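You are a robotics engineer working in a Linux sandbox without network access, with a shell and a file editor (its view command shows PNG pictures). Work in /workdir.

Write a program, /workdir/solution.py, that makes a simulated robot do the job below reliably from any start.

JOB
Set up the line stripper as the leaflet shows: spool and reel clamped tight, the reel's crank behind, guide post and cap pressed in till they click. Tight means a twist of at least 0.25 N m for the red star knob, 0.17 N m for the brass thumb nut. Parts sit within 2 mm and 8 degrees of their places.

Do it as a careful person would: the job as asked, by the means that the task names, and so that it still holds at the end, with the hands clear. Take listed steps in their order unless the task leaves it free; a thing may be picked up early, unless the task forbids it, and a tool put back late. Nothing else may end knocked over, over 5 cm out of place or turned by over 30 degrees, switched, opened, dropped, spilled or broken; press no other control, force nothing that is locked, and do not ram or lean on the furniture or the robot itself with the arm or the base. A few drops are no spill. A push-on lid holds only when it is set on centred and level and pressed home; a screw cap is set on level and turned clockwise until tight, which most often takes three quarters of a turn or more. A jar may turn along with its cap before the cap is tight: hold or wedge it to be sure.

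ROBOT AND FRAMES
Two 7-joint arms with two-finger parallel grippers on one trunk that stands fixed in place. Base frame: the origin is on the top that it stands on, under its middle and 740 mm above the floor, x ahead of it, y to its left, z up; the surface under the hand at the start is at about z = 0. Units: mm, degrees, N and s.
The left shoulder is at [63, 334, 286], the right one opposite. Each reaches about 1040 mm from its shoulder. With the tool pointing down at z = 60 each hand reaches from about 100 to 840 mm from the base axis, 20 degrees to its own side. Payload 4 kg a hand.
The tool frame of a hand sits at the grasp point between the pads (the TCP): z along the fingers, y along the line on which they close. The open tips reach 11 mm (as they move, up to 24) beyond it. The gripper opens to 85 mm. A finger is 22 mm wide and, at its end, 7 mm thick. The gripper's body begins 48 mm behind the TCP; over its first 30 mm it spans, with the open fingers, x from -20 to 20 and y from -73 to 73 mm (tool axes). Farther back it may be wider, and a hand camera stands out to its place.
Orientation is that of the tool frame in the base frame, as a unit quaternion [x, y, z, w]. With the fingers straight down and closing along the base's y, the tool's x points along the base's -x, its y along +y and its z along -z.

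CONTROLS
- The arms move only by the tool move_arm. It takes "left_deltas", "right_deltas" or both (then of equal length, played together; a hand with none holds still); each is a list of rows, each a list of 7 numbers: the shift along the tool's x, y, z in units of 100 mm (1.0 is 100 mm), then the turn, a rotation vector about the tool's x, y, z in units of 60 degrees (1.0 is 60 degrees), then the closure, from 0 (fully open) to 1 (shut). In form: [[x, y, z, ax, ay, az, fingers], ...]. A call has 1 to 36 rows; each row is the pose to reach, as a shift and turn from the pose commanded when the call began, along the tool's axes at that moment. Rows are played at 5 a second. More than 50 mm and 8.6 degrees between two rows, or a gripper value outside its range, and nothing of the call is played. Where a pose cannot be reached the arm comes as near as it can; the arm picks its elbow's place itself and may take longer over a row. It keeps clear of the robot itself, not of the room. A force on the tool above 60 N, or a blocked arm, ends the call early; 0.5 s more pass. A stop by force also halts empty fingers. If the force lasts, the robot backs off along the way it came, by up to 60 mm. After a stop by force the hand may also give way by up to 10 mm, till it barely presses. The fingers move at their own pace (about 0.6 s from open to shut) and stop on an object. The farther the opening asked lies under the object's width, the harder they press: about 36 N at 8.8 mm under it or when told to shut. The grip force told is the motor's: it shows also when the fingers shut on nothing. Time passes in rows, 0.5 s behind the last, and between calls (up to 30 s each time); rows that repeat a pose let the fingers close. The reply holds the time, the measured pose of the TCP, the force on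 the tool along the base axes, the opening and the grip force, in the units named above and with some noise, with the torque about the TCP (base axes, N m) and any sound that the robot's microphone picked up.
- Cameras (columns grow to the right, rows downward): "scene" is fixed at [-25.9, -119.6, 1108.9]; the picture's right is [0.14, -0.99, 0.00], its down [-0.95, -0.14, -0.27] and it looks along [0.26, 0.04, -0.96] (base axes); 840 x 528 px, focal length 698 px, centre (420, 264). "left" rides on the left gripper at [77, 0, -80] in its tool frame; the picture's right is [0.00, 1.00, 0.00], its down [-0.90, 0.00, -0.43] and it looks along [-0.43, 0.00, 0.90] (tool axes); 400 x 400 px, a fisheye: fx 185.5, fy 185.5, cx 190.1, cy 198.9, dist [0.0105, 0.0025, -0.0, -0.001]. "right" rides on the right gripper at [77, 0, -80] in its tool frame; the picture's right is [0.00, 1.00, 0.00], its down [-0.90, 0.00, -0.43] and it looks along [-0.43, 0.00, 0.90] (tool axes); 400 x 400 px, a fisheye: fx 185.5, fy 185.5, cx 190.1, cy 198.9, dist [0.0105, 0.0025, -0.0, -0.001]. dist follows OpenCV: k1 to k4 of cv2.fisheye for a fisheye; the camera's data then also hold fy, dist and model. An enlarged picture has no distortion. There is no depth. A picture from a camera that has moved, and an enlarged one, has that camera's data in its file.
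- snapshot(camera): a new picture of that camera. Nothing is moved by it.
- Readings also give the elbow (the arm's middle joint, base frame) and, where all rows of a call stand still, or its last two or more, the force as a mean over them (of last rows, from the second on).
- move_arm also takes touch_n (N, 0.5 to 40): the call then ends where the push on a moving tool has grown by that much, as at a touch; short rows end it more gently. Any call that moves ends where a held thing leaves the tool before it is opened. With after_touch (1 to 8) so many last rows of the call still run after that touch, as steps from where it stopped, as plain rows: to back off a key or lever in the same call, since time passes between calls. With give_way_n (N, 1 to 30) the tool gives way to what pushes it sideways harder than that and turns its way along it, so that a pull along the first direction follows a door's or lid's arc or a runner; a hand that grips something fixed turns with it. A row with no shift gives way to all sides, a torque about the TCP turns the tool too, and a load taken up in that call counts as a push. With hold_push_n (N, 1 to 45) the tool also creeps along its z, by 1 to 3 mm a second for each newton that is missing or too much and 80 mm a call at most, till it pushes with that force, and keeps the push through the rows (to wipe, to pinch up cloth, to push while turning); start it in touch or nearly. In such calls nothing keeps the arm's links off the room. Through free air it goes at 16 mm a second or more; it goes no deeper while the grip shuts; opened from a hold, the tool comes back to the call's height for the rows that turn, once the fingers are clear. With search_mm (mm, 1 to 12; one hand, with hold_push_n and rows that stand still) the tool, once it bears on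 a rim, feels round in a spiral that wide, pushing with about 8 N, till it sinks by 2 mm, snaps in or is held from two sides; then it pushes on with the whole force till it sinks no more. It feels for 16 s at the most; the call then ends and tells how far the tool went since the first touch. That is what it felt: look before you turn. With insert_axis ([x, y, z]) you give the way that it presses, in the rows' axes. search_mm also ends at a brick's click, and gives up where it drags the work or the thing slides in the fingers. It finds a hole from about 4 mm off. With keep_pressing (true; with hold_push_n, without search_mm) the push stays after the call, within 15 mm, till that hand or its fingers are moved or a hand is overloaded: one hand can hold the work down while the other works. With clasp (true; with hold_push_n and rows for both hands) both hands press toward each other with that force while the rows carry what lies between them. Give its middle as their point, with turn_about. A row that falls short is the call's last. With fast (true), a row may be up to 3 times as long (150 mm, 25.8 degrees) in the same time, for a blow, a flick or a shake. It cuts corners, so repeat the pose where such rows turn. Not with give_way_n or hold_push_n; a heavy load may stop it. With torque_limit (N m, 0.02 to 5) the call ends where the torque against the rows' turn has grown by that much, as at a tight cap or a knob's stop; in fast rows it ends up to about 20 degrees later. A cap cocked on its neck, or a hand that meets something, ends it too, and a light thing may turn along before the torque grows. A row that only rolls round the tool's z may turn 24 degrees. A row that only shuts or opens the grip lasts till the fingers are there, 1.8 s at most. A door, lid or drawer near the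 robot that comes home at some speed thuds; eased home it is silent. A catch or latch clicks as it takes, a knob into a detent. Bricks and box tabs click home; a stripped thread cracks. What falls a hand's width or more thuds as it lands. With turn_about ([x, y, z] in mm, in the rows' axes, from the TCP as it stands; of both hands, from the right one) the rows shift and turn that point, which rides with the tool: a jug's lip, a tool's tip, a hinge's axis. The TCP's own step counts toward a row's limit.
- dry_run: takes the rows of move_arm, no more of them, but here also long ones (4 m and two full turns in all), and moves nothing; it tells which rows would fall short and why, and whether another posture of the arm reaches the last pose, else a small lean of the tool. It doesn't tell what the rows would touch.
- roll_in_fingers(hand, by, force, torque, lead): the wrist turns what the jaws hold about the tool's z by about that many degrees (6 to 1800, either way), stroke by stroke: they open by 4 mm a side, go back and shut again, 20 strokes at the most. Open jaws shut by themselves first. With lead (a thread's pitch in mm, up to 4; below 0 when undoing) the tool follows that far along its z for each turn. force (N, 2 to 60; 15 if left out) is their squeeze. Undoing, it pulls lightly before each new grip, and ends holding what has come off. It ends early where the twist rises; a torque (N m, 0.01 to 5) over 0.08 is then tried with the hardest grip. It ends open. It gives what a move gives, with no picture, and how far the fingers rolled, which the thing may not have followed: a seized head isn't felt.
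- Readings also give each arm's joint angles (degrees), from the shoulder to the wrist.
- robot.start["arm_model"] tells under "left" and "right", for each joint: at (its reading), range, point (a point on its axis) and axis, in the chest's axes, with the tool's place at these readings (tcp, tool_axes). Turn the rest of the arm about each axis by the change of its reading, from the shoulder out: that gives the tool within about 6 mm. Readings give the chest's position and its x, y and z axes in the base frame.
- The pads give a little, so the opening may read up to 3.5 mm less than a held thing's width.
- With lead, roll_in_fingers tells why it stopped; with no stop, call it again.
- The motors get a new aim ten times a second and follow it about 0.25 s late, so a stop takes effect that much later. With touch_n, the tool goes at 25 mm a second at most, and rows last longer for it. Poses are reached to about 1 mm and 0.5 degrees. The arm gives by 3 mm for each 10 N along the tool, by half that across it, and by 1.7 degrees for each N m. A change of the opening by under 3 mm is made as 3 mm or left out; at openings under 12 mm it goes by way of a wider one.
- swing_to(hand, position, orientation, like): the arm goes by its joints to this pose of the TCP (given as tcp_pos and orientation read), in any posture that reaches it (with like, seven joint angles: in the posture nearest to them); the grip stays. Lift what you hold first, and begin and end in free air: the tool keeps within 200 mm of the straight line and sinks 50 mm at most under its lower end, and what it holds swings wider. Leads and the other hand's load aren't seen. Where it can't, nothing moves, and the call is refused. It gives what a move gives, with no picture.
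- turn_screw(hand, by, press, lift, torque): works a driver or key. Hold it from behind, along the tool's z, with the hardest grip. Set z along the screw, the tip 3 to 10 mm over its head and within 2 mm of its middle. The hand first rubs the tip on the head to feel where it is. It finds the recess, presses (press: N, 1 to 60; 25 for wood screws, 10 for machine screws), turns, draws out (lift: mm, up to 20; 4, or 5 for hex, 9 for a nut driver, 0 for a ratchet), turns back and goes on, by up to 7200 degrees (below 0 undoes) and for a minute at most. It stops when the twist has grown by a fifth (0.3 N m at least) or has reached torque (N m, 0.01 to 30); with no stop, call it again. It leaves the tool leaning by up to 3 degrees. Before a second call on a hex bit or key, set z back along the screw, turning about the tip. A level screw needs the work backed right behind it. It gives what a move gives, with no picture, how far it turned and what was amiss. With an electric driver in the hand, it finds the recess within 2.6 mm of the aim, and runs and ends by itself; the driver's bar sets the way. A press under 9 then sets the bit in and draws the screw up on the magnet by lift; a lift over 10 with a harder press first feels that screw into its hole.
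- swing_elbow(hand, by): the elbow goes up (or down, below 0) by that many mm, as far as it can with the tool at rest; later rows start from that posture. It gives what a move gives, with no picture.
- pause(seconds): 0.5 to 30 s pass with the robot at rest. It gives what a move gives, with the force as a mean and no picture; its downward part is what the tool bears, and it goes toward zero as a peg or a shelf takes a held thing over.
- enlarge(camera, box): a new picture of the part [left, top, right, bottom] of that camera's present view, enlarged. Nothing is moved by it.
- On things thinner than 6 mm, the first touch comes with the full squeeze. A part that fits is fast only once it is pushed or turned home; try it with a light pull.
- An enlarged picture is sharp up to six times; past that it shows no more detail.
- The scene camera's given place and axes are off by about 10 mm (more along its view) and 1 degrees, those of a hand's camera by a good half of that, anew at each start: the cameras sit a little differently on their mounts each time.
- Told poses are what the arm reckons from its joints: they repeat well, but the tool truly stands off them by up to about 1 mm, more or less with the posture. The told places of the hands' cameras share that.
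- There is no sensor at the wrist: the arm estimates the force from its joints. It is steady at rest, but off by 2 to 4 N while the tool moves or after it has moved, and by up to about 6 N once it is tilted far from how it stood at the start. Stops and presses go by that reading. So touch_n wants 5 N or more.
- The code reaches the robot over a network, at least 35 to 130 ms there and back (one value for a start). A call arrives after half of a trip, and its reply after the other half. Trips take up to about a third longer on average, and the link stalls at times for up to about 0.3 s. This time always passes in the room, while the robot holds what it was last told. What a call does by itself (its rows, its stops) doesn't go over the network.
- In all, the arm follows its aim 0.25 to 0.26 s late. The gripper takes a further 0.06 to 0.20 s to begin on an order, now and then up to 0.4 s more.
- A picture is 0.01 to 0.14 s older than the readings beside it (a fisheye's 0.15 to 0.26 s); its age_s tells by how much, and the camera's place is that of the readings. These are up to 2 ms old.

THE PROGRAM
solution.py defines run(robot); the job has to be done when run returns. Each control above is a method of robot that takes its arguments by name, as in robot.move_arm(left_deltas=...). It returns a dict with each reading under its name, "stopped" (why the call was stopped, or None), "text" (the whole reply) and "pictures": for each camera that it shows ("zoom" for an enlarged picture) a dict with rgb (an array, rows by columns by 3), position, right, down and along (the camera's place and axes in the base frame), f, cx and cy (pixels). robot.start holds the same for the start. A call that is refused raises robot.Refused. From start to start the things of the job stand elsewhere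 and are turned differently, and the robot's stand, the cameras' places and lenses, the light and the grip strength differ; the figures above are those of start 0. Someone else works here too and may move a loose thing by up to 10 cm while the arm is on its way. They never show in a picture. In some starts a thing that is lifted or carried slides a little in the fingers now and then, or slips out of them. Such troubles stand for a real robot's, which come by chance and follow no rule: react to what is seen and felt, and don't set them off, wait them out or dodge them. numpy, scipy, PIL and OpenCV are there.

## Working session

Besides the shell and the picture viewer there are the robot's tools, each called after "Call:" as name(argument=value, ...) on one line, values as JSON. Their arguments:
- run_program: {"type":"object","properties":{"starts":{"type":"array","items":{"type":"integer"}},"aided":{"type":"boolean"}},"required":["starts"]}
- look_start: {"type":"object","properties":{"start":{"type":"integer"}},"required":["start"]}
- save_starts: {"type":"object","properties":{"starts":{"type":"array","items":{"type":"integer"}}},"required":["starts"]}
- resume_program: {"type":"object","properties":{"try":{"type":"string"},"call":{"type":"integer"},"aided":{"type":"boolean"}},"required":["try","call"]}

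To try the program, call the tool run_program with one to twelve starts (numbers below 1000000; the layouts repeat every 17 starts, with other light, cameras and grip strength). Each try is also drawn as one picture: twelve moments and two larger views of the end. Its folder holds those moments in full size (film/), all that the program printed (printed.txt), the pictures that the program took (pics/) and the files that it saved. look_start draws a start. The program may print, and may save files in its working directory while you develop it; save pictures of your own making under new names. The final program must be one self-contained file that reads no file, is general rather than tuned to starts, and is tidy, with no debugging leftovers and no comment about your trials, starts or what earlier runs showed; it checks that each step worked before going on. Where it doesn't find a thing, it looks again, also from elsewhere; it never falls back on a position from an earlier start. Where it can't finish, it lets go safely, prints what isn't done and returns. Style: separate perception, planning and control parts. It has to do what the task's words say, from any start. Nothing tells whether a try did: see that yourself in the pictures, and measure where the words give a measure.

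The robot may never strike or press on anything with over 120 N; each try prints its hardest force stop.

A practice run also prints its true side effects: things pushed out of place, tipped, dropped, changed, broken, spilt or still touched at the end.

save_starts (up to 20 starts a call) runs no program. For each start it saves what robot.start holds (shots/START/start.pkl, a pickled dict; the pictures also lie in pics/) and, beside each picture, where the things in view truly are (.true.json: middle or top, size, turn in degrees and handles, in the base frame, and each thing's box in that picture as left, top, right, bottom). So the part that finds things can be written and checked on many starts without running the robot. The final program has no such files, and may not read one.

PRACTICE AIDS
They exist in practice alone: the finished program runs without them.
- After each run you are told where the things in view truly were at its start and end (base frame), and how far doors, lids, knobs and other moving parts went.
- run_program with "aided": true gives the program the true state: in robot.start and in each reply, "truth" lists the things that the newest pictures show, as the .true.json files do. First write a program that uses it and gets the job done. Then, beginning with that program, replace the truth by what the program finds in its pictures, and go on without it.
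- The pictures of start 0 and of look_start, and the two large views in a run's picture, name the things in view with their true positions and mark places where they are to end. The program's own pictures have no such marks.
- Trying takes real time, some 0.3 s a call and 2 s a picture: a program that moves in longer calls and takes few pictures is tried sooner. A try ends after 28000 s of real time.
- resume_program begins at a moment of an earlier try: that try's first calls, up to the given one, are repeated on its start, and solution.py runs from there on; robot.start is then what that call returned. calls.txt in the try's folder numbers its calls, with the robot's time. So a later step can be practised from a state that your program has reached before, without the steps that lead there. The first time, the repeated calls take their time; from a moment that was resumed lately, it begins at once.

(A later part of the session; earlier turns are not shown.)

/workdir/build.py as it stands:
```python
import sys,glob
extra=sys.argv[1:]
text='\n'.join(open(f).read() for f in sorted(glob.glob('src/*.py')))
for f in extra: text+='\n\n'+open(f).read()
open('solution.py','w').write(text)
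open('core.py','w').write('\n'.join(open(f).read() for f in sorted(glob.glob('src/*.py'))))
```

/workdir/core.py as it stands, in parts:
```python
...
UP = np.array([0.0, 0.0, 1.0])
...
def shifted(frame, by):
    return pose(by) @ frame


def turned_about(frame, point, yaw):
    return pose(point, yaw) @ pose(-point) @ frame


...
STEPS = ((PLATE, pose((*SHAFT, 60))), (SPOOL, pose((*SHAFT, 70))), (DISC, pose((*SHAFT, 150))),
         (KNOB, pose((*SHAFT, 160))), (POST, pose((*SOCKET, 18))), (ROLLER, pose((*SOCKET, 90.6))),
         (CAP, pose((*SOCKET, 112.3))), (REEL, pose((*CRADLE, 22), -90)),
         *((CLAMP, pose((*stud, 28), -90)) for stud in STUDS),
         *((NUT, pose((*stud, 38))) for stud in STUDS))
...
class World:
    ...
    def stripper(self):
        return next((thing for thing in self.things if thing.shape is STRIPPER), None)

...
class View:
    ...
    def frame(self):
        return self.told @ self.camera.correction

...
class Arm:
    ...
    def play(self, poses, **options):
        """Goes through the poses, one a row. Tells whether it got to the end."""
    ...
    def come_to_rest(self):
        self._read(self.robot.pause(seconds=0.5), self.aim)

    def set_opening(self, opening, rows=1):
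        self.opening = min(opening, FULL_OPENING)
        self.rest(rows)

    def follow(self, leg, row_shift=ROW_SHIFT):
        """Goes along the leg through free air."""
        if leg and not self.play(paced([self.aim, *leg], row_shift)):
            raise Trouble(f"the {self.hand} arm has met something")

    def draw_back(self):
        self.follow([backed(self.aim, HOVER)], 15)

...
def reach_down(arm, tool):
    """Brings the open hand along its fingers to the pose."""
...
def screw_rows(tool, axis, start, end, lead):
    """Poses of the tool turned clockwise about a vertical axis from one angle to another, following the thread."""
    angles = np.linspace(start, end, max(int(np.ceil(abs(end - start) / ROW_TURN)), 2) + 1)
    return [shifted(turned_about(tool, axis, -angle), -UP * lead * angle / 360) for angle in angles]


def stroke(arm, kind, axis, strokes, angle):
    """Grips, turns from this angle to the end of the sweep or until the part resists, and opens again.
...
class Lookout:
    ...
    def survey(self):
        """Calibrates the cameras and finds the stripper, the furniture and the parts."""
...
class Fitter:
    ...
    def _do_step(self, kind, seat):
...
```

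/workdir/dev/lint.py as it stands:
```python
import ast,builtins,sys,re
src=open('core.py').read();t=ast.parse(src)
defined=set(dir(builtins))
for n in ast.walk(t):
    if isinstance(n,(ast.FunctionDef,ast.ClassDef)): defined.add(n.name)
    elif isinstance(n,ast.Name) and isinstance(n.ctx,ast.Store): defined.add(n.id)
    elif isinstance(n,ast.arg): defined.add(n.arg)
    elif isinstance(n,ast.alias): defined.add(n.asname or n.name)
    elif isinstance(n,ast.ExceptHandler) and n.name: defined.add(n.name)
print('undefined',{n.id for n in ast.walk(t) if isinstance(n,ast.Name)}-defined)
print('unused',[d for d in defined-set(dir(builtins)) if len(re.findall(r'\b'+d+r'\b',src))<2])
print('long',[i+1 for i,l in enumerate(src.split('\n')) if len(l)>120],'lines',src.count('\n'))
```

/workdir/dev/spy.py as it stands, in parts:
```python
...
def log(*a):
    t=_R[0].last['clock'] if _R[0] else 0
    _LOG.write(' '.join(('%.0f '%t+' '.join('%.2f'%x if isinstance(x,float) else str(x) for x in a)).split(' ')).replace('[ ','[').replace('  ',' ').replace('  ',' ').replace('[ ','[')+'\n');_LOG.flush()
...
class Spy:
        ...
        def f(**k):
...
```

Call:
run_program(starts=[100,101,102,103,104,105,106,107], aided=false)

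```text
start 100: the program ran to its end; ended at 2305 s after 916 calls; force stops 0; side effects: none; picture: runs/028_start100/film.png
truly, at the start (base frame, mm): silver drive plate middle [189.0, -88.0, 13.0], turned -152.0 degrees; cream take-up spool middle [452.0, 364.0, 50.0], turned 110.0 degrees; black clamp disc middle [99.0, 84.0, 5.0], turned -94.0 degrees; brass guide roller middle [405.0, -55.0, 16.0], turned 175.0 degrees; small braid reel middle [368.0, -479.0, 59.0], turned 126.0 degrees; black foot clamp middle [248.0, -468.0, 15.0], turned -83.0 degrees; black foot clamp middle [260.0, -563.0, 15.0], turned -83.0 degrees; red star knob middle [280.0, 358.0, 18.0], turned -82.0 degrees; steel guide post middle [443.0, -13.0, 65.0], turned -87.0 degrees; blue roller cap middle [446.0, -154.0, 18.0], turned -66.0 degrees; brass thumb nut middle [192.0, -232.0, 7.0], turned -155.0 degrees; brass thumb nut middle [302.0, -173.0, 19.0], turned 99.0 degrees; leaflet middle [599.0, -101.0, 133.0], turned -91.0 degrees; parts board middle [446.0, -83.0, 15.0], turned -87.0 degrees; parts board middle [295.0, -510.0, 8.0], turned -83.0 degrees
truly, at the end (base frame, mm): silver drive plate middle [285.0, 55.0, 65.0], turned 176.0 degrees; cream take-up spool middle [285.0, 55.0, 110.0], turned 91.0 degrees; black clamp disc middle [285.0, 56.0, 155.0], turned -127.0 degrees; brass guide roller middle [330.0, -50.0, 101.0], turned -176.0 degrees; small braid reel middle [278.0, -204.0, 71.0], turned -90.0 degrees; black foot clamp middle [261.0, -123.0, 33.0], turned -90.0 degrees; black foot clamp middle [260.0, -287.0, 33.0], turned 90.0 degrees; red star knob middle [285.0, 55.0, 168.0], turned -8.0 degrees; steel guide post middle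 [330.0, -50.0, 71.0], turned -90.0 degrees; blue roller cap middle [330.0, -50.0, 120.0], turned -37.0 degrees; brass thumb nut middle [260.0, -287.0, 45.0], turned 176.0 degrees; brass thumb nut middle [260.0, -123.0, 45.0], turned 105.0 degrees; rinse bottle middle [413.0, 590.0, 52.0], turned -90.0 degrees; washer tin middle [341.0, 580.0, 21.0], turned -90.0 degrees; parts board middle [295.0, -510.0, 8.0], turned -83.0 degrees; grease tub middle [341.0, 665.0, 24.0], turned -90.0 degrees
Trying again: the part is caught.
The silver drive plate is fitted.
The cream take-up spool is fitted.
Trying again: the black clamp disc is not where it was.
Trying again: the black clamp disc was no longer in its place.
The black clamp disc is fitted.
The red star knob has taken a twist of 0.62 N m.
The red star knob is fitted.
The steel guide post is fitted.
The brass guide roller is fitted.
The blue roller cap is fitted.
The small braid reel is fitted.
The black foot clamp is fitted.
The black foot clamp is fitted.
The brass thumb nut has taken a twist of 0.09 N m.
The brass thumb nut has taken a twist of 0.19 N m.
The brass thumb nut is fitted.
The brass thumb nut has taken a twist of 0.19 N m.
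The brass thumb nut is fitted.
The stripper is set up.

start 101: the program ran to its end; ended at 2259 s after 912 calls; force stops 0; side effects: none; picture: runs/028_start101/film.png
truly, at the start (base frame, mm): silver drive plate middle [231.0, 477.0, 5.0], turned -134.0 degrees; cream take-up spool middle [365.0, 186.0, 47.0], turned -15.0 degrees; black clamp disc middle [196.0, 367.0, 15.0], turned -11.0 degrees; brass guide roller middle [265.0, -32.0, 22.0], turned 96.0 degrees; small braid reel middle [460.0, -419.0, 59.0], turned 121.0 degrees; black foot clamp middle [309.0, -381.0, 15.0], turned 77.0 degrees; black foot clamp middle [315.0, -462.0, 15.0], turned -92.0 degrees; red star knob middle [276.0, 349.0, 18.0], turned -2.0 degrees; steel guide post middle [396.0, 44.0, 65.0], turned -99.0 degrees; blue roller cap middle [370.0, -94.0, 18.0], turned -79.0 degrees; brass thumb nut middle [112.0, -477.0, 7.0], turned 56.0 degrees; brass thumb nut middle [184.0, -295.0, 7.0], turned 82.0 degrees; leaflet middle [544.0, -50.0, 133.0], turned -90.0 degrees; parts board middle [385.0, -25.0, 15.0], turned -99.0 degrees; parts board middle [310.0, 310.0, 5.0], turned -90.0 degrees
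truly, at the end (base frame, mm): silver drive plate middle [235.0, 105.0, 65.0], turned -90.0 degrees; cream take-up spool middle [235.0, 105.0, 110.0], turned 0.0 degrees; black clamp disc middle [234.0, 105.0, 155.0], turned 4.0 degrees; brass guide roller middle [280.0, 0.0, 101.0], turned 110.0 degrees; small braid reel middle [227.0, -155.0, 71.0], turned -90.0 degrees; black foot clamp middle [210.0, -73.0, 33.0], turned 90.0 degrees; black foot clamp middle [210.0, -237.0, 33.0], turned -90.0 degrees; red star knob middle [235.0, 105.0, 168.0], turned -127.0 degrees; steel guide post middle [280.0, 0.0, 71.0], turned -129.0 degrees; blue roller cap middle [280.0, 0.0, 120.0], turned -64.0 degrees; brass thumb nut middle [210.0, -237.0, 45.0], turned -156.0 degrees; brass thumb nut middle [210.0, -73.0, 45.0], turned 79.0 degrees; rinse bottle middle [363.0, 640.0, 52.0], turned -90.0 degrees; parts board middle [359.0, -416.0, 8.0], turned -92.0 degrees; washer tin middle [291.0, 630.0, 21.0], turned -90.0 degrees
The silver drive plate is fitted.
The cream take-up spool is fitted.
The black clamp disc is fitted.
The red star knob has taken a twist of 0.55 N m.
The red star knob is fitted.
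Trying again: the steel guide post has slipped out.
The steel guide post is fitted.
Trying again: the brass guide roller is not where it was.
The brass guide roller is fitted.
The blue roller cap is fitted.
The small braid reel is fitted.
The black foot clamp is fitted.
The black foot clamp is fitted.
The brass thumb nut has taken a twist of 0.17 N m.
The brass thumb nut is fitted.
Trying again: the brass thumb nut has slipped out.
The brass thumb nut has taken a twist of 0.22 N m.
The brass thumb nut is fitted.
The stripper is set up.

start 102: the program ran to its end; ended at 1706 s after 713 calls; force stops 0; side effects: none; picture: runs/028_start102/film.png
truly, at the start (base frame, mm): silver drive plate middle [293.0, 362.0, 15.0], turned 67.0 degrees; cream take-up spool middle [484.0, 352.0, 50.0], turned 150.0 degrees; black clamp disc middle [194.0, 123.0, 14.0], turned -134.0 degrees; brass guide roller middle [486.0, 23.0, 15.0], turned -91.0 degrees; small braid reel middle [347.0, -375.0, 59.0], turned -67.0 degrees; black foot clamp middle [240.0, -390.0, 15.0], turned -67.0 degrees; black foot clamp middle [277.0, -478.0, 15.0], turned -67.0 degrees; red star knob middle [421.0, 203.0, 8.0], turned 5.0 degrees; steel guide post middle [437.0, 68.0, 65.0], turned -93.0 degrees; blue roller cap middle [432.0, -140.0, 8.0], turned -44.0 degrees; brass thumb nut middle [443.0, -234.0, 7.0], turned 128.0 degrees; brass thumb nut middle [369.0, -486.0, 17.0], turned 43.0 degrees; leaflet middle [594.0, 0.0, 133.0], turned -90.0 degrees; parts board middle [433.0, -2.0, 15.0], turned -93.0 degrees; parts board middle [297.0, -418.0, 8.0], turned -67.0 degrees
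truly, at the end (base frame, mm): silver drive plate middle [285.0, 155.0, 65.0], turned 90.0 degrees; cream take-up spool middle [285.0, 155.0, 110.0], turned 89.0 degrees; black clamp disc middle [284.0, 155.0, 155.0], turned 148.0 degrees; brass guide roller middle [330.0, 51.0, 101.0], turned -138.0 degrees; small braid reel middle [278.0, -104.0, 71.0], turned -90.0 degrees; black foot clamp middle [260.0, -22.0, 33.0], turned 90.0 degrees; black foot clamp middle [260.0, -186.0, 33.0], turned -90.0 degrees; red star knob middle [285.0, 155.0, 168.0], turned -9.0 degrees; steel guide post middle [330.0, 50.0, 71.0], turned -108.0 degrees; blue roller cap middle [330.0, 50.0, 120.0], turned -14.0 degrees; brass thumb nut middle [260.0, -23.0, 45.0], turned 129.0 degrees; brass thumb nut middle [260.0, -187.0, 45.0], turned 81.0 degrees; parts board middle [297.0, -418.0, 8.0], turned -67.0 degrees; parts board middle [391.0, 398.0, 5.0], turned -84.0 degrees; rinse bottle middle [413.0, 690.0, 52.0], turned -90.0 degrees; washer tin middle [341.0, 680.0, 21.0], turned -90.0 degrees
The silver drive plate is fitted.
The cream take-up spool is fitted.
The black clamp disc is fitted.
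The red star knob has taken a twist of 0.54 N m.
The red star knob is fitted.
The steel guide post is fitted.
The brass guide roller is fitted.
The blue roller cap is fitted.
The small braid reel is fitted.
The black foot clamp is fitted.
The black foot clamp is fitted.
The brass thumb nut has taken a twist of 0.35 N m.
The brass thumb nut is fitted.
The brass thumb nut has taken a twist of 0.21 N m.
The brass thumb nut is fitted.
The stripper is set up.

start 103: the program ran to its end; ended at 1946 s after 842 calls; force stops 0; side effects: none; picture: runs/028_start103/film.png
truly, at the start (base frame, mm): silver drive plate middle [170.0, 388.0, 5.0], turned -46.0 degrees; cream take-up spool middle [455.0, 438.0, 50.0], turned -2.0 degrees; black clamp disc middle [78.0, 506.0, 5.0], turned 41.0 degrees; brass guide roller middle [440.0, 234.0, 10.0], turned 68.0 degrees; small braid reel middle [453.0, -232.0, 59.0], turned -58.0 degrees; black foot clamp middle [350.0, -263.0, 15.0], turned -58.0 degrees; black foot clamp middle [413.0, -339.0, 15.0], turned 125.0 degrees; red star knob middle [303.0, 419.0, 18.0], turned 167.0 degrees; steel guide post middle [415.0, 145.0, 65.0], turned -91.0 degrees; blue roller cap middle [408.0, 4.0, 18.0], turned -71.0 degrees; brass thumb nut middle [184.0, 96.0, 7.0], turned -94.0 degrees; brass thumb nut middle [162.0, -291.0, 7.0], turned -96.0 degrees; leaflet middle [594.0, 100.0, 133.0], turned -90.0 degrees; parts board middle [413.0, 75.0, 15.0], turned -91.0 degrees; parts board middle [377.0, 507.0, 5.0], turned -98.0 degrees; parts board middle [410.0, -282.0, 8.0], turned -58.0 degrees
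truly, at the end (base frame, mm): silver drive plate middle [285.0, 255.0, 65.0], turned 0.0 degrees; cream take-up spool middle [285.0, 255.0, 110.0], turned 1.0 degrees; black clamp disc middle [285.0, 255.0, 155.0], turned 71.0 degrees; brass guide roller middle [330.0, 150.0, 101.0], turned 53.0 degrees; small braid reel middle [278.0, -5.0, 71.0], turned -90.0 degrees; black foot clamp middle [260.0, 77.0, 33.0], turned -90.0 degrees; black foot clamp middle [260.0, -87.0, 33.0], turned 90.0 degrees; red star knob middle [285.0, 255.0, 168.0], turned 54.0 degrees; steel guide post middle [330.0, 150.0, 71.0], turned -75.0 degrees; blue roller cap middle [330.0, 150.0, 120.0], turned -41.0 degrees; brass thumb nut middle [260.0, 77.0, 45.0], turned -104.0 degrees; brass thumb nut middle [260.0, -87.0, 45.0], turned -92.0 degrees; parts board middle [377.0, 507.0, 5.0], turned -98.0 degrees; parts board middle [411.0, -282.0, 8.0], turned -58.0 degrees; rinse bottle middle [413.0, 790.0, 52.0], turned -90.0 degrees
The silver drive plate is fitted.
Trying again: the cream take-up spool has slipped out.
The cream take-up spool is fitted.
The black clamp disc is fitted.
The red star knob has taken a twist of 0.53 N m.
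The red star knob is fitted.
The steel guide post is fitted.
The brass guide roller is fitted.
The blue roller cap is fitted.
The small braid reel is fitted.
Trying again: the black foot clamp has slipped out.
Trying again: the fingers have missed the black foot clamp.
Trying again: the black foot clamp was no longer in its place.
The black foot clamp is fitted.
The black foot clamp is fitted.
Trying again: the brass thumb nut has slipped out.
The brass thumb nut has taken a twist of 0.23 N m.
The brass thumb nut is fitted.
The brass thumb nut has taken a twist of 0.27 N m.
The brass thumb nut is fitted.
The stripper is set up.

start 104: the program ran to its end; ended at 1760 s after 733 calls; force stops 0; side effects: none; picture: runs/028_start104/film.png
truly, at the start (base frame, mm): silver drive plate middle [232.0, 308.0, 15.0], turned -18.0 degrees; cream take-up spool middle [412.0, 307.0, 48.0], turned -13.0 degrees; black clamp disc middle [292.0, 468.0, 15.0], turned -21.0 degrees; brass guide roller middle [418.0, -214.0, 10.0], turned 42.0 degrees; small braid reel middle [568.0, -356.0, 59.0], turned 123.0 degrees; black foot clamp middle [429.0, -317.0, 15.0], turned -91.0 degrees; black foot clamp middle [428.0, -413.0, 15.0], turned -91.0 degrees; red star knob middle [457.0, 471.0, 10.0], turned 47.0 degrees; steel guide post middle [435.0, 70.0, 65.0], turned -90.0 degrees; blue roller cap middle [406.0, -160.0, 8.0], turned -58.0 degrees; brass thumb nut middle [320.0, -245.0, 7.0], turned -13.0 degrees; brass thumb nut middle [313.0, -93.0, 19.0], turned -124.0 degrees; leaflet middle [588.0, -22.0, 133.0], turned -93.0 degrees; parts board middle [435.0, 0.0, 15.0], turned -90.0 degrees; parts board middle [470.0, -366.0, 8.0], turned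 -91.0 degrees
truly, at the end (base frame, mm): silver drive plate middle [285.0, 155.0, 65.0], turned 0.0 degrees; cream take-up spool middle [285.0, 155.0, 110.0], turned 1.0 degrees; black clamp disc middle [285.0, 155.0, 155.0], turned -127.0 degrees; brass guide roller middle [330.0, 50.0, 101.0], turned 42.0 degrees; small braid reel middle [278.0, -105.0, 71.0], turned -90.0 degrees; black foot clamp middle [260.0, -23.0, 33.0], turned -90.0 degrees; black foot clamp middle [260.0, -186.0, 33.0], turned -90.0 degrees; red star knob middle [285.0, 155.0, 168.0], turned -68.0 degrees; steel guide post middle [330.0, 50.0, 71.0], turned -90.0 degrees; blue roller cap middle [330.0, 50.0, 120.0], turned -2.0 degrees; brass thumb nut middle [260.0, -187.0, 45.0], turned -25.0 degrees; brass thumb nut middle [260.0, -23.0, 45.0], turned -128.0 degrees; parts board middle [331.0, 404.0, 5.0], turned -74.0 degrees; rinse bottle middle [413.0, 690.0, 52.0], turned -90.0 degrees; parts board middle [470.0, -366.0, 8.0], turned -91.0 degrees; washer tin middle [341.0, 680.0, 21.0], turned -90.0 degrees
The silver drive plate is fitted.
The cream take-up spool is fitted.
The black clamp disc is fitted.
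The red star knob has taken a twist of 0.50 N m.
The red star knob is fitted.
The steel guide post is fitted.
The brass guide roller is fitted.
The blue roller cap is fitted.
The small braid reel is fitted.
The black foot clamp is fitted.
The black foot clamp is fitted.
The brass thumb nut has taken a twist of 0.19 N m.
The brass thumb nut is fitted.
The brass thumb nut has taken a twist of 0.20 N m.
The brass thumb nut is fitted.
The stripper is set up.

start 105: the program ran to its end; ended at 2092 s after 852 calls; force stops 0; side effects: none; picture: runs/028_start105/film.png
truly, at the start (base frame, mm): silver drive plate middle [343.0, 205.0, 14.0], turned -77.0 degrees; cream take-up spool middle [460.0, 256.0, 50.0], turned 101.0 degrees; black clamp disc middle [144.0, 73.0, 5.0], turned 148.0 degrees; brass guide roller middle [431.0, 136.0, 10.0], turned 65.0 degrees; small braid reel middle [472.0, -436.0, 59.0], turned -94.0 degrees; black foot clamp middle [369.0, -401.0, 15.0], turned -94.0 degrees; black foot clamp middle [362.0, -497.0, 15.0], turned -94.0 degrees; red star knob middle [277.0, 462.0, 8.0], turned 27.0 degrees; steel guide post middle [412.0, 37.0, 65.0], turned -85.0 degrees; blue roller cap middle [445.0, -167.0, 8.0], turned 130.0 degrees; brass thumb nut middle [337.0, -337.0, 9.0], turned -27.0 degrees; brass thumb nut middle [173.0, -457.0, 7.0], turned 144.0 degrees; leaflet middle [585.0, -75.0, 133.0], turned -89.0 degrees; parts board middle [419.0, -33.0, 15.0], turned -85.0 degrees; parts board middle [408.0, -452.0, 8.0], turned -94.0 degrees; parts board middle [360.0, 310.0, 5.0], turned -90.0 degrees
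truly, at the end (base frame, mm): silver drive plate middle [285.0, 105.0, 65.0], turned -90.0 degrees; cream take-up spool middle [285.0, 106.0, 110.0], turned 90.0 degrees; black clamp disc middle [285.0, 106.0, 155.0], turned -152.0 degrees; brass guide roller middle [330.0, 1.0, 101.0], turned 56.0 degrees; small braid reel middle [278.0, -154.0, 71.0], turned -90.0 degrees; black foot clamp middle [260.0, -72.0, 33.0], turned -90.0 degrees; black foot clamp middle [261.0, -237.0, 33.0], turned -90.0 degrees; red star knob middle [285.0, 105.0, 168.0], turned -127.0 degrees; steel guide post middle [330.0, 0.0, 71.0], turned -90.0 degrees; blue roller cap middle [330.0, 0.0, 120.0], turned -101.0 degrees; brass thumb nut middle [260.0, -73.0, 45.0], turned -42.0 degrees; brass thumb nut middle [260.0, -237.0, 45.0], turned 113.0 degrees; rinse bottle middle [413.0, 640.0, 52.0], turned -90.0 degrees; parts board middle [407.0, -452.0, 8.0], turned -94.0 degrees; washer tin middle [341.0, 630.0, 21.0], turned -90.0 degrees; parts board middle [360.0, 310.0, 5.0], turned -90.0 degrees
The silver drive plate is fitted.
The cream take-up spool is fitted.
The black clamp disc is fitted.
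The red star knob has taken a twist of 0.58 N m.
The red star knob is fitted.
The steel guide post is fitted.
Trying again: the brass guide roller has slipped out.
The brass guide roller is fitted.
The blue roller cap is fitted.
The small braid reel is fitted.
The black foot clamp is fitted.
The black foot clamp is fitted.
The brass thumb nut has taken a twist of 0.20 N m.
The brass thumb nut is fitted.
The brass thumb nut has taken a twist of 0.21 N m.
The brass thumb nut is fitted.
The stripper is set up.

start 106: the program ran to its end; ended at 2203 s after 889 calls; force stops 0; side effects: none; picture: runs/028_start106/film.png
truly, at the start (base frame, mm): silver drive plate middle [179.0, -99.0, 11.0], turned 127.0 degrees; cream take-up spool middle [295.0, 153.0, 50.0], turned -22.0 degrees; black clamp disc middle [118.0, 126.0, 15.0], turned -137.0 degrees; brass guide roller middle [180.0, -299.0, 15.0], turned 91.0 degrees; small braid reel middle [527.0, -537.0, 59.0], turned 34.0 degrees; black foot clamp middle [382.0, -511.0, 15.0], turned -88.0 degrees; black foot clamp middle [369.0, -594.0, 15.0], turned -10.0 degrees; red star knob middle [571.0, 92.0, 8.0], turned -62.0 degrees; steel guide post middle [444.0, -34.0, 65.0], turned -90.0 degrees; blue roller cap middle [439.0, -174.0, 18.0], turned -70.0 degrees; brass thumb nut middle [191.0, -683.0, 7.0], turned -13.0 degrees; brass thumb nut middle [306.0, -699.0, 7.0], turned 72.0 degrees; leaflet middle [591.0, -195.0, 133.0], turned -90.0 degrees; parts board middle [443.0, -104.0, 15.0], turned -90.0 degrees; parts board middle [426.0, -557.0, 8.0], turned -88.0 degrees
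truly, at the end (base frame, mm): silver drive plate middle [285.0, -45.0, 65.0], turned -180.0 degrees; cream take-up spool middle [285.0, -45.0, 110.0], turned -1.0 degrees; black clamp disc middle [285.0, -46.0, 155.0], turned -64.0 degrees; brass guide roller middle [330.0, -150.0, 101.0], turned -171.0 degrees; small braid reel middle [277.0, -304.0, 71.0], turned -90.0 degrees; black foot clamp middle [261.0, -223.0, 33.0], turned -90.0 degrees; black foot clamp middle [261.0, -387.0, 33.0], turned -90.0 degrees; red star knob middle [285.0, -45.0, 168.0], turned -68.0 degrees; steel guide post middle [330.0, -150.0, 71.0], turned -120.0 degrees; blue roller cap middle [330.0, -150.0, 120.0], turned -40.0 degrees; brass thumb nut middle [260.0, -223.0, 45.0], turned 26.0 degrees; brass thumb nut middle [260.0, -387.0, 45.0], turned 73.0 degrees; rinse bottle middle [413.0, 490.0, 52.0], turned -90.0 degrees; washer tin middle [341.0, 480.0, 21.0], turned -90.0 degrees; grease tub middle [341.0, 565.0, 24.0], turned -90.0 degrees; oil bottle middle [413.0, 575.0, 35.0], turned -90.0 degrees
The silver drive plate is fitted.
The cream take-up spool is fitted.
The black clamp disc is fitted.
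The red star knob has taken a twist of 0.62 N m.
The red star knob is fitted.
The steel guide post is fitted.
The brass guide roller is fitted.
The blue roller cap is fitted.
The small braid reel is fitted.
The black foot clamp is fitted.
The black foot clamp is fitted.
The brass thumb nut has taken a twist of 0.09 N m.
The brass thumb nut has taken a twist of 0.20 N m.
The brass thumb nut is fitted.
The brass thumb nut has taken a twist of 0.19 N m.
The brass thumb nut has taken a twist of 0.21 N m.
The brass thumb nut is fitted.
The stripper is set up.

start 107: the program ran to its end; ended at 1738 s after 749 calls; force stops 0; side effects: none; picture: runs/028_start107/film.png
truly, at the start (base frame, mm): silver drive plate middle [290.0, 364.0, 15.0], turned -168.0 degrees; cream take-up spool middle [446.0, 398.0, 50.0], turned -99.0 degrees; black clamp disc middle [357.0, 539.0, 15.0], turned -156.0 degrees; brass guide roller middle [182.0, 150.0, 15.0], turned 90.0 degrees; small braid reel middle [398.0, -265.0, 59.0], turned -69.0 degrees; black foot clamp middle [290.0, -276.0, 15.0], turned -69.0 degrees; black foot clamp middle [325.0, -366.0, 15.0], turned -69.0 degrees; red star knob middle [113.0, 459.0, 8.0], turned -110.0 degrees; steel guide post middle [430.0, 184.0, 65.0], turned -87.0 degrees; blue roller cap middle [454.0, -25.0, 8.0], turned -131.0 degrees; brass thumb nut middle [222.0, 33.0, 19.0], turned -87.0 degrees; brass thumb nut middle [310.0, -79.0, 19.0], turned -155.0 degrees; leaflet middle [590.0, 78.0, 133.0], turned -88.0 degrees; parts board middle [434.0, 115.0, 15.0], turned -87.0 degrees; parts board middle [347.0, -306.0, 8.0], turned -69.0 degrees
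truly, at the end (base frame, mm): silver drive plate middle [285.0, 255.0, 65.0], turned 180.0 degrees; cream take-up spool middle [285.0, 255.0, 110.0], turned -91.0 degrees; black clamp disc middle [285.0, 256.0, 155.0], turned -171.0 degrees; brass guide roller middle [330.0, 151.0, 101.0], turned -99.0 degrees; small braid reel middle [278.0, -4.0, 71.0], turned -90.0 degrees; black foot clamp middle [260.0, 78.0, 33.0], turned 90.0 degrees; black foot clamp middle [260.0, -87.0, 33.0], turned -90.0 degrees; red star knob middle [285.0, 255.0, 168.0], turned -67.0 degrees; steel guide post middle [330.0, 150.0, 71.0], turned -103.0 degrees; blue roller cap middle [330.0, 150.0, 120.0], turned -145.0 degrees; brass thumb nut middle [260.0, 77.0, 45.0], turned -101.0 degrees; brass thumb nut middle [260.0, -87.0, 45.0], turned -170.0 degrees; parts board middle [347.0, -306.0, 8.0], turned -69.0 degrees; parts board middle [386.0, 477.0, 5.0], turned -82.0 degrees; rinse bottle middle [413.0, 790.0, 52.0], turned -90.0 degrees
The silver drive plate is fitted.
The cream take-up spool is fitted.
The black clamp disc is fitted.
The red star knob has taken a twist of 0.61 N m.
The red star knob is fitted.
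The steel guide post is fitted.
The brass guide roller is fitted.
The blue roller cap is fitted.
The small braid reel is fitted.
The black foot clamp is fitted.
The black foot clamp is fitted.
The brass thumb nut has taken a twist of 0.19 N m.
The brass thumb nut is fitted.
The brass thumb nut has taken a twist of 0.20 N m.
The brass thumb nut is fitted.
The stripper is set up.
```

```bash
cd /workdir && cat > dev/nutexp2.py <<'E'
def _work(s):
    s.lookout.survey()
    for kind,seat in STEPS[-2:]: s._do_step(kind,s.world.stripper.frame@seat)
Fitter.work=_work;Fitter._straighten_clamp=lambda *a:False
def tighten(arm,kind,axis,strokes):
    reach_down(arm,strokes.start);S=strokes.start;tw=[]
    for i in range(int(15*180/strokes.sweep)):
        r,b=stroke(arm,kind,axis,strokes,0.0);tw.append(b);arm.play(screw_rows(S,axis,r,0,1))
    log('X strokes',(100*np.array(tw)).round())
    at=lambda a:turned_about(S,axis,-a)
    def tq(): return round(100*arm.torque[2])
    def seq(a,closed,step):
        arm.opening=strokes.opening;arm.follow([at(a)]);arm.set_opening(0 if closed else strokes.opening);o=[]
        arm.play([at(a+x) for x in np.cumsum(step)]);o.append(tq());arm.come_to_rest();o.append(tq());arm.come_to_rest();o.append(tq())
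        if closed: arm.set_opening(strokes.opening);o.append(tq());arm.come_to_rest();o.append(tq())
        return o
    for step in ([4,4,2,2],[4,2,1,.5,.5,.5,.5]):
        for a in (0,35,70,105):
            log('X seq',len(step),a,seq(a,0,step),seq(a,1,step),seq(a,1,step))
    for a in (0,60):
        arm.follow([at(a)]);arm.set_opening(0,rows=2);f=[arm.force[2]];z=[arm.tool[2,3]]
        for h in range(2,13,1):
            arm.play([shifted(at(a),UP*h)]);f.append(arm.force[2]);z.append(arm.tool[2,3])
        arm.set_opening(strokes.opening,rows=2);f.append(arm.force[2]);log('X pull',np.array(f),np.array(z)-z[0])
    arm.draw_back();return .3
E
python3 build.py dev/spy.py dev/nutexp2.py
```

```text
(no output)
```

Call:
run_program(starts=[66,100,106], aided=true)

```text
start 66: the program ran to its end; ended at 1239 s after 685 calls; force stops 0; side effects: none; picture: runs/029_start66/film.png
truly, at the start (base frame, mm): silver drive plate middle [189.0, -87.0, 13.0], turned -152.0 degrees; cream take-up spool middle [452.0, 364.0, 50.0], turned 110.0 degrees; black clamp disc middle [99.0, 84.0, 5.0], turned -94.0 degrees; brass guide roller middle [405.0, -55.0, 16.0], turned 175.0 degrees; small braid reel middle [369.0, -478.0, 59.0], turned 126.0 degrees; black foot clamp middle [248.0, -468.0, 15.0], turned -83.0 degrees; black foot clamp middle [260.0, -563.0, 15.0], turned -83.0 degrees; red star knob middle [279.0, 358.0, 18.0], turned -82.0 degrees; steel guide post middle [443.0, -13.0, 65.0], turned -87.0 degrees; blue roller cap middle [446.0, -154.0, 18.0], turned -66.0 degrees; brass thumb nut middle [192.0, -232.0, 7.0], turned -155.0 degrees; brass thumb nut middle [302.0, -173.0, 19.0], turned 99.0 degrees; leaflet middle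 [599.0, -101.0, 133.0], turned -91.0 degrees; parts board middle [446.0, -83.0, 15.0], turned -87.0 degrees; parts board middle [296.0, -510.0, 8.0], turned -83.0 degrees
truly, at the end (base frame, mm): silver drive plate middle [189.0, -87.0, 13.0], turned -152.0 degrees; cream take-up spool middle [452.0, 364.0, 50.0], turned 110.0 degrees; black clamp disc middle [99.0, 84.0, 5.0], turned -94.0 degrees; brass guide roller middle [405.0, -55.0, 16.0], turned 175.0 degrees; small braid reel middle [369.0, -478.0, 59.0], turned 126.0 degrees; black foot clamp middle [248.0, -468.0, 15.0], turned -83.0 degrees; black foot clamp middle [260.0, -563.0, 15.0], turned -83.0 degrees; red star knob middle [279.0, 358.0, 18.0], turned -82.0 degrees; steel guide post middle [443.0, -13.0, 65.0], turned -87.0 degrees; blue roller cap middle [446.0, -154.0, 18.0], turned -66.0 degrees; brass thumb nut middle [260.0, -123.0, 45.0], turned -140.0 degrees; brass thumb nut middle [260.0, -287.0, 45.0], turned 93.0 degrees; rinse bottle middle [413.0, 590.0, 52.0], turned -90.0 degrees; washer tin middle [341.0, 580.0, 21.0], turned -90.0 degrees; parts board middle [296.0, -510.0, 8.0], turned -83.0 degrees; grease tub middle [341.0, 665.0, 24.0], turned -90.0 degrees

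start 100: the program ran to its end; ended at 1145 s after 645 calls; force stops 0; side effects: none; picture: runs/029_start100/film.png
truly, at the start (base frame, mm): silver drive plate middle [189.0, -88.0, 13.0], turned -152.0 degrees; cream take-up spool middle [452.0, 364.0, 50.0], turned 110.0 degrees; black clamp disc middle [99.0, 84.0, 5.0], turned -94.0 degrees; brass guide roller middle [405.0, -55.0, 16.0], turned 175.0 degrees; small braid reel middle [368.0, -479.0, 59.0], turned 126.0 degrees; black foot clamp middle [248.0, -468.0, 15.0], turned -83.0 degrees; black foot clamp middle [260.0, -563.0, 15.0], turned -83.0 degrees; red star knob middle [280.0, 358.0, 18.0], turned -82.0 degrees; steel guide post middle [443.0, -13.0, 65.0], turned -87.0 degrees; blue roller cap middle [446.0, -154.0, 18.0], turned -66.0 degrees; brass thumb nut middle [192.0, -232.0, 7.0], turned -155.0 degrees; brass thumb nut middle [302.0, -173.0, 19.0], turned 99.0 degrees; leaflet middle [599.0, -101.0, 133.0], turned -91.0 degrees; parts board middle [446.0, -83.0, 15.0], turned -87.0 degrees; parts board middle [295.0, -510.0, 8.0], turned -83.0 degrees
truly, at the end (base frame, mm): silver drive plate middle [189.0, -88.0, 13.0], turned -152.0 degrees; cream take-up spool middle [452.0, 364.0, 50.0], turned 110.0 degrees; black clamp disc middle [99.0, 84.0, 5.0], turned -94.0 degrees; brass guide roller middle [405.0, -55.0, 16.0], turned 175.0 degrees; small braid reel middle [368.0, -479.0, 59.0], turned 126.0 degrees; black foot clamp middle [248.0, -468.0, 15.0], turned -83.0 degrees; black foot clamp middle [260.0, -563.0, 15.0], turned -83.0 degrees; red star knob middle [280.0, 358.0, 18.0], turned -82.0 degrees; steel guide post middle [443.0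, -13.0, 65.0], turned -87.0 degrees; blue roller cap middle [446.0, -154.0, 18.0], turned -66.0 degrees; brass thumb nut middle [260.0, -287.0, 45.0], turned -50.0 degrees; brass thumb nut middle [260.0, -123.0, 45.0], turned 116.0 degrees; rinse bottle middle [413.0, 590.0, 52.0], turned -90.0 degrees; washer tin middle [341.0, 580.0, 21.0], turned -90.0 degrees; parts board middle [295.0, -510.0, 8.0], turned -83.0 degrees; grease tub middle [341.0, 665.0, 24.0], turned -90.0 degrees

start 106: the program ran to its end; ended at 1252 s after 691 calls; force stops 0; side effects: none; picture: runs/029_start106/film.png
truly, at the start (base frame, mm): silver drive plate middle [179.0, -99.0, 11.0], turned 127.0 degrees; cream take-up spool middle [295.0, 153.0, 50.0], turned -22.0 degrees; black clamp disc middle [118.0, 126.0, 15.0], turned -137.0 degrees; brass guide roller middle [180.0, -299.0, 15.0], turned 91.0 degrees; small braid reel middle [527.0, -537.0, 59.0], turned 34.0 degrees; black foot clamp middle [382.0, -511.0, 15.0], turned -88.0 degrees; black foot clamp middle [369.0, -594.0, 15.0], turned -10.0 degrees; red star knob middle [571.0, 92.0, 8.0], turned -62.0 degrees; steel guide post middle [444.0, -34.0, 65.0], turned -90.0 degrees; blue roller cap middle [439.0, -174.0, 18.0], turned -70.0 degrees; brass thumb nut middle [191.0, -683.0, 7.0], turned -13.0 degrees; brass thumb nut middle [306.0, -699.0, 7.0], turned 72.0 degrees; leaflet middle [591.0, -195.0, 133.0], turned -90.0 degrees; parts board middle [443.0, -104.0, 15.0], turned -90.0 degrees; parts board middle [426.0, -557.0, 8.0], turned -88.0 degrees
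truly, at the end (base frame, mm): silver drive plate middle [179.0, -99.0, 11.0], turned 127.0 degrees; cream take-up spool middle [295.0, 153.0, 50.0], turned -22.0 degrees; black clamp disc middle [118.0, 126.0, 15.0], turned -137.0 degrees; brass guide roller middle [180.0, -299.0, 15.0], turned 91.0 degrees; small braid reel middle [527.0, -537.0, 59.0], turned 34.0 degrees; black foot clamp middle [382.0, -511.0, 15.0], turned -88.0 degrees; black foot clamp middle [369.0, -594.0, 15.0], turned -10.0 degrees; red star knob middle [571.0, 92.0, 8.0], turned -62.0 degrees; steel guide post middle [444.0, -34.0, 65.0], turned -90.0 degrees; blue roller cap middle [439.0, -174.0, 18.0], turned -70.0 degrees; brass thumb nut middle [260.0, -223.0, 45.0], turned -28.0 degrees; brass thumb nut middle [260.0, -387.0, 45.0], turned 72.0 degrees; rinse bottle middle [413.0, 490.0, 52.0], turned -90.0 degrees; washer tin middle [341.0, 480.0, 21.0], turned -90.0 degrees; grease tub middle [341.0, 565.0, 24.0], turned -90.0 degrees; oil bottle middle [413.0, 575.0, 35.0], turned -90.0 degrees
```

```bash
cd /workdir && for s in 66 100 106; do echo == $s $(grep "tighten.stroke" runs/029_start$s/log.txt | head -1 | grep -o " g[0-9]*"); grep -E " X |!" runs/029_start$s/log.txt | cut -d' ' -f3- | sed 's/,//g; s/\. / /g' | cut -c1-200; done
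```

```text
== 66 g30
strokes [16 -3 -3 0 8 -9 -8 -10 -12 20 -10 26 21 14 15.]
seq 4 0 [-6 -5 -6] [23 21 19 -5 -5] [25 24 21 -4 -4]
seq 4 35 [-4 -3 -3] [6 -3 -1 -4 -4] [36 34 32 7 7]
seq 4 70 [0 3 3] [23 20 19 13 13] [25 24 23 3 4]
seq 4 105 [3 3 3] [23 20 19 0 0] [27 23 20 -4 -4]
seq 7 0 [-13 -13 -12] [14 11 7 -12 -11] [37 32 29 16 16]
seq 7 35 [-17 -17 -16] [7 4 3 -5 -5] [15 13 11 -6 -6]
seq 7 70 [-8 -8 -8] [40 38 38 10 10] [25 22 22 1 1]
seq 7 105 [-2 -1 -1] [37 33 32 -4 -4] [29 29 27 10 11]
pull [0 -5.1 -8.6 -11.6 -14.6 -16.9 -18.8 -20.4 -21.2 -21.5 -21.3 -21.1 -0.1] [0 0 0 0 0 0 0.1 0.2 1 2 2.9 3.5]
pull [0 -2.3 -4 -6.2 -8 -9.9 -11.8 -13.9 -15.6 -17.5 -19.6 -20.5 -1.1] [0 0 0 0 0 0 0 0 0 0 0 0.8]
strokes [1 4 14 1 -5 2 5 -7 2 -4 2 19 -13 33 27.]
seq 4 0 [16 16 16] [22 17 17 -1 -1] [26 23 22 3 3]
seq 4 35 [11 11 12] [36 35 32 13 13] [36 36 34 6 6]
seq 4 70 [-3 -3 -3] [24 22 21 3 3] [26 24 23 3 3]
seq 4 105 [-4 -4 -4] [25 20 20 -10 -9] [43 43 39 5 5]
seq 7 0 [4 4 5] [35 34 35 4 4] [30 29 27 9 9]
seq 7 35 [11 12 11] [32 30 27 12 12] [23 18 15 2 2]
seq 7 70 [6 6 6] [28 26 25 10 10] [16 14 13 4 5]
seq 7 105 [23 22 22] [2 0 -2 -8 -8] [30 27 26 6 6]
pull [0.2 -3.9 -7.5 -10.2 -12.7 -14 -15.3 -16.4 -16.7 -17.2 -17.7 -17.5 -0.6] [0 0 0.1 0.1 0.1 0.1 0.1 0.1 0.1 0.1 0.1 0.1]
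pull [0 -3.7 -6 -7.4 -8.8 -10.3 -11.8 -13.4 -14.8 -16.1 -17.5 -18 0.2] [0 0.1 0.1 0.1 0.1 0.1 0.1 0.1 0.1 0.1 0.1 0.1]
== 100 g37
strokes [3 4 2 3 3 3 4 0 1 0 2 22 11 13 15.]
seq 4 0 [-2 0 -2] [43 40 37 9 8] [32 32 30 4 3]
seq 4 35 [16 17 16] [23 18 14 6 5] [15 15 12 2 3]
seq 4 70 [5 5 5] [24 25 21 0 3] [35 30 27 5 5]
seq 4 105 [3 2 4] [13 11 10 8 7] [14 13 12 4 6]
seq 7 0 [-1 -2 -1] [34 31 30 4 6] [39 37 36 9 8]
seq 7 35 [-1 0 1] [20 18 18 1 2] [27 23 23 7 6]
seq 7 70 [4 4 4] [26 25 23 2 1] [34 31 29 14 14]
seq 7 105 [11 8 9] [28 27 23 13 14] [16 12 10 -2 -2]
pull [2.6 -3.3 -6.9 -9.6 -12.6 -15.4 -17.7 -18.2 -18.2 -18.7 -18.2 -18 1.1] [0 0 0.1 0.1 0.1 0.1 0.3 1.3 1.4 2.2 3.4 4.2]
pull [2.7 -3 -7.9 -7.6 -11 -14.5 -17.2 -17.3 -17.9 -17.9 -17.6 0.6 1 ] [0 0 0.1 0.1 0.1 0.1 0.3 1.3 2.7 4.1 4.4 12.4]
strokes [3 -5 3 -2 -4 1 8 -4 -3 0 -1 23 33 30 26.]
seq 4 0 [-14 -13 -13] [31 24 20 0 0] [33 34 24 1 1]
seq 4 35 [-9 -9 -9] [16 9 8 -5 -4] [4 0 -3 -10 -10]
seq 4 70 [-22 -22 -22] [19 13 12 -5 -5] [19 15 13 -7 -7]
seq 4 105 [-8 -8 -8] [22 19 17 13 13] [-8 -12 -14 -17 -18]
seq 7 0 [-3 -3 -3] [4 5 2 -20 -20] [20 16 15 -9 -9]
seq 7 35 [-10 -10 -9] [14 12 10 -3 -3] [6 4 3 -14 -14]
seq 7 70 [-14 -14 -14] [5 4 3 -19 -19] [17 14 16 -7 -7]
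seq 7 105 [-17 -17 -18] [11 10 9 -3 -3] [6 2 3 -12 -12]
pull [2.7 -1.9 -5.1 -8.2 -10.4 -11.8 -13.3 -14.1 -14.4 -14.6 -14.6 -14.8 1.3] [0 0 0.1 0.1 0.1 0.1 0.1 0.2 0.2 0.2 0.2 0.2]
pull [1.8 -2 -5.1 -7.4 -8.9 -10.3 -11.7 -13.3 -14.7 -15.5 -15.8 -15.9 1 ] [0 0 0 0 0 0 0 0 0 0 0 0.1]
== 106 g37
strokes [4 4 4 14 -6 3 -3 8 8 -11 2 22 21 25 20.]
seq 4 0 [-7 -10 -10] [15 11 10 -8 -8] [12 9 8 -9 -8]
seq 4 35 [3 3 2] [4 1 1 -8 -8] [16 15 13 -12 -12]
seq 4 70 [-9 -8 -9] [18 14 13 -7 -8] [30 26 28 2 2]
seq 4 105 [-15 -17 -16] [22 20 16 2 2] [16 14 13 1 1]
seq 7 0 [0 0 1] [12 10 10 -3 -2] [1 -1 -1 -13 -14]
seq 7 35 [-9 -9 -9] [18 17 16 -6 -6] [9 9 8 -17 -18]
seq 7 70 [-6 -5 -5] [24 21 23 5 5] [18 12 13 -10 -11]
seq 7 105 [-24 -23 -23] [3 -1 -9 -10 -9] [8 7 2 -10 -11]
pull [-0.2 -4.2 -8 -10.9 -13.3 -15.1 -16.7 -18.3 -20 -20.9 -21.5 -20.3 -0.5] [0 0 0 0 0 0 0 0.1 0.1 0.3 0.4 2.2]
pull [0.1 -3.6 -5.2 -6.8 -8.5 -10.1 -11.7 -13.2 -14.9 -16.6 -18 -18.8 0 ] [0 0 0 0 0 0 0 0 0 0 0.1 0.3]
strokes [-1 8 1 -5 1 2 3 5 1 7 4 2 4 2 4 4 4 18 29 17 27 26.]
seq 4 0 [13 13 13] [46 44 37 16 16] [52 44 39 13 13]
seq 4 35 [20 18 17] [34 27 26 20 21] [17 12 11 11 11]
seq 4 70 [15 14 13] [45 35 31 22 21] [42 34 28 18 19]
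seq 4 105 [13 14 13] [18 18 20 7 7] [21 16 15 14 16]
seq 7 0 [16 15 15] [45 43 35 19 18] [50 46 44 20 20]
seq 7 35 [26 26 26] [24 11 9 5 5] [30 18 14 14 13]
seq 7 70 [17 16 15] [47 44 40 9 9] [50 45 42 20 20]
seq 7 105 [7 8 8] [27 25 24 16 16] [34 34 34 19 20]
pull [0.3 -7 -10.7 -14.1 -17.9 -19 -19.5 -18.8 1.5 1.6 1.4 1.4 1.4] [0 0 0 0 0.1 0.9 1.6 2.5 9.2 9.1 10.4 11.5]
pull [1.2 -5.4 -9.2 -12.8 -16.2 -18.8 -18.9 -17.5 0.2 0.3 0.1 0.2 0.2] [0 0 0 0 0 0.7 1.1 3 9.1 10.1 11 11.8]
```

```bash
cd /workdir && python3 build.py && wc -l solution.py && diff -r src tmp/src_028 && echo same && md5sum solution.py && python3 dev/lint.py; ls; ls runs 2>/dev/null | tail -5
```

```text
2487 solution.py
same
722e96c3de443311e4a4212403c1015b  solution.py
undefined set()
unused ['__add__', 'run', '__lt__', '__iter__']
long [] lines 2487
build.py
cal0.py
cal1.py
core.py
dev
ed.py
lg.sh
lib0.py
m.py
mont.py
ortho.py
pics
plan.sh
py
runs
s2.sh
shots
show.py
solution.py
src
start0
sum.sh
t.py
tmp
028_start106
028_start107
029_start100
029_start106
029_start66
```

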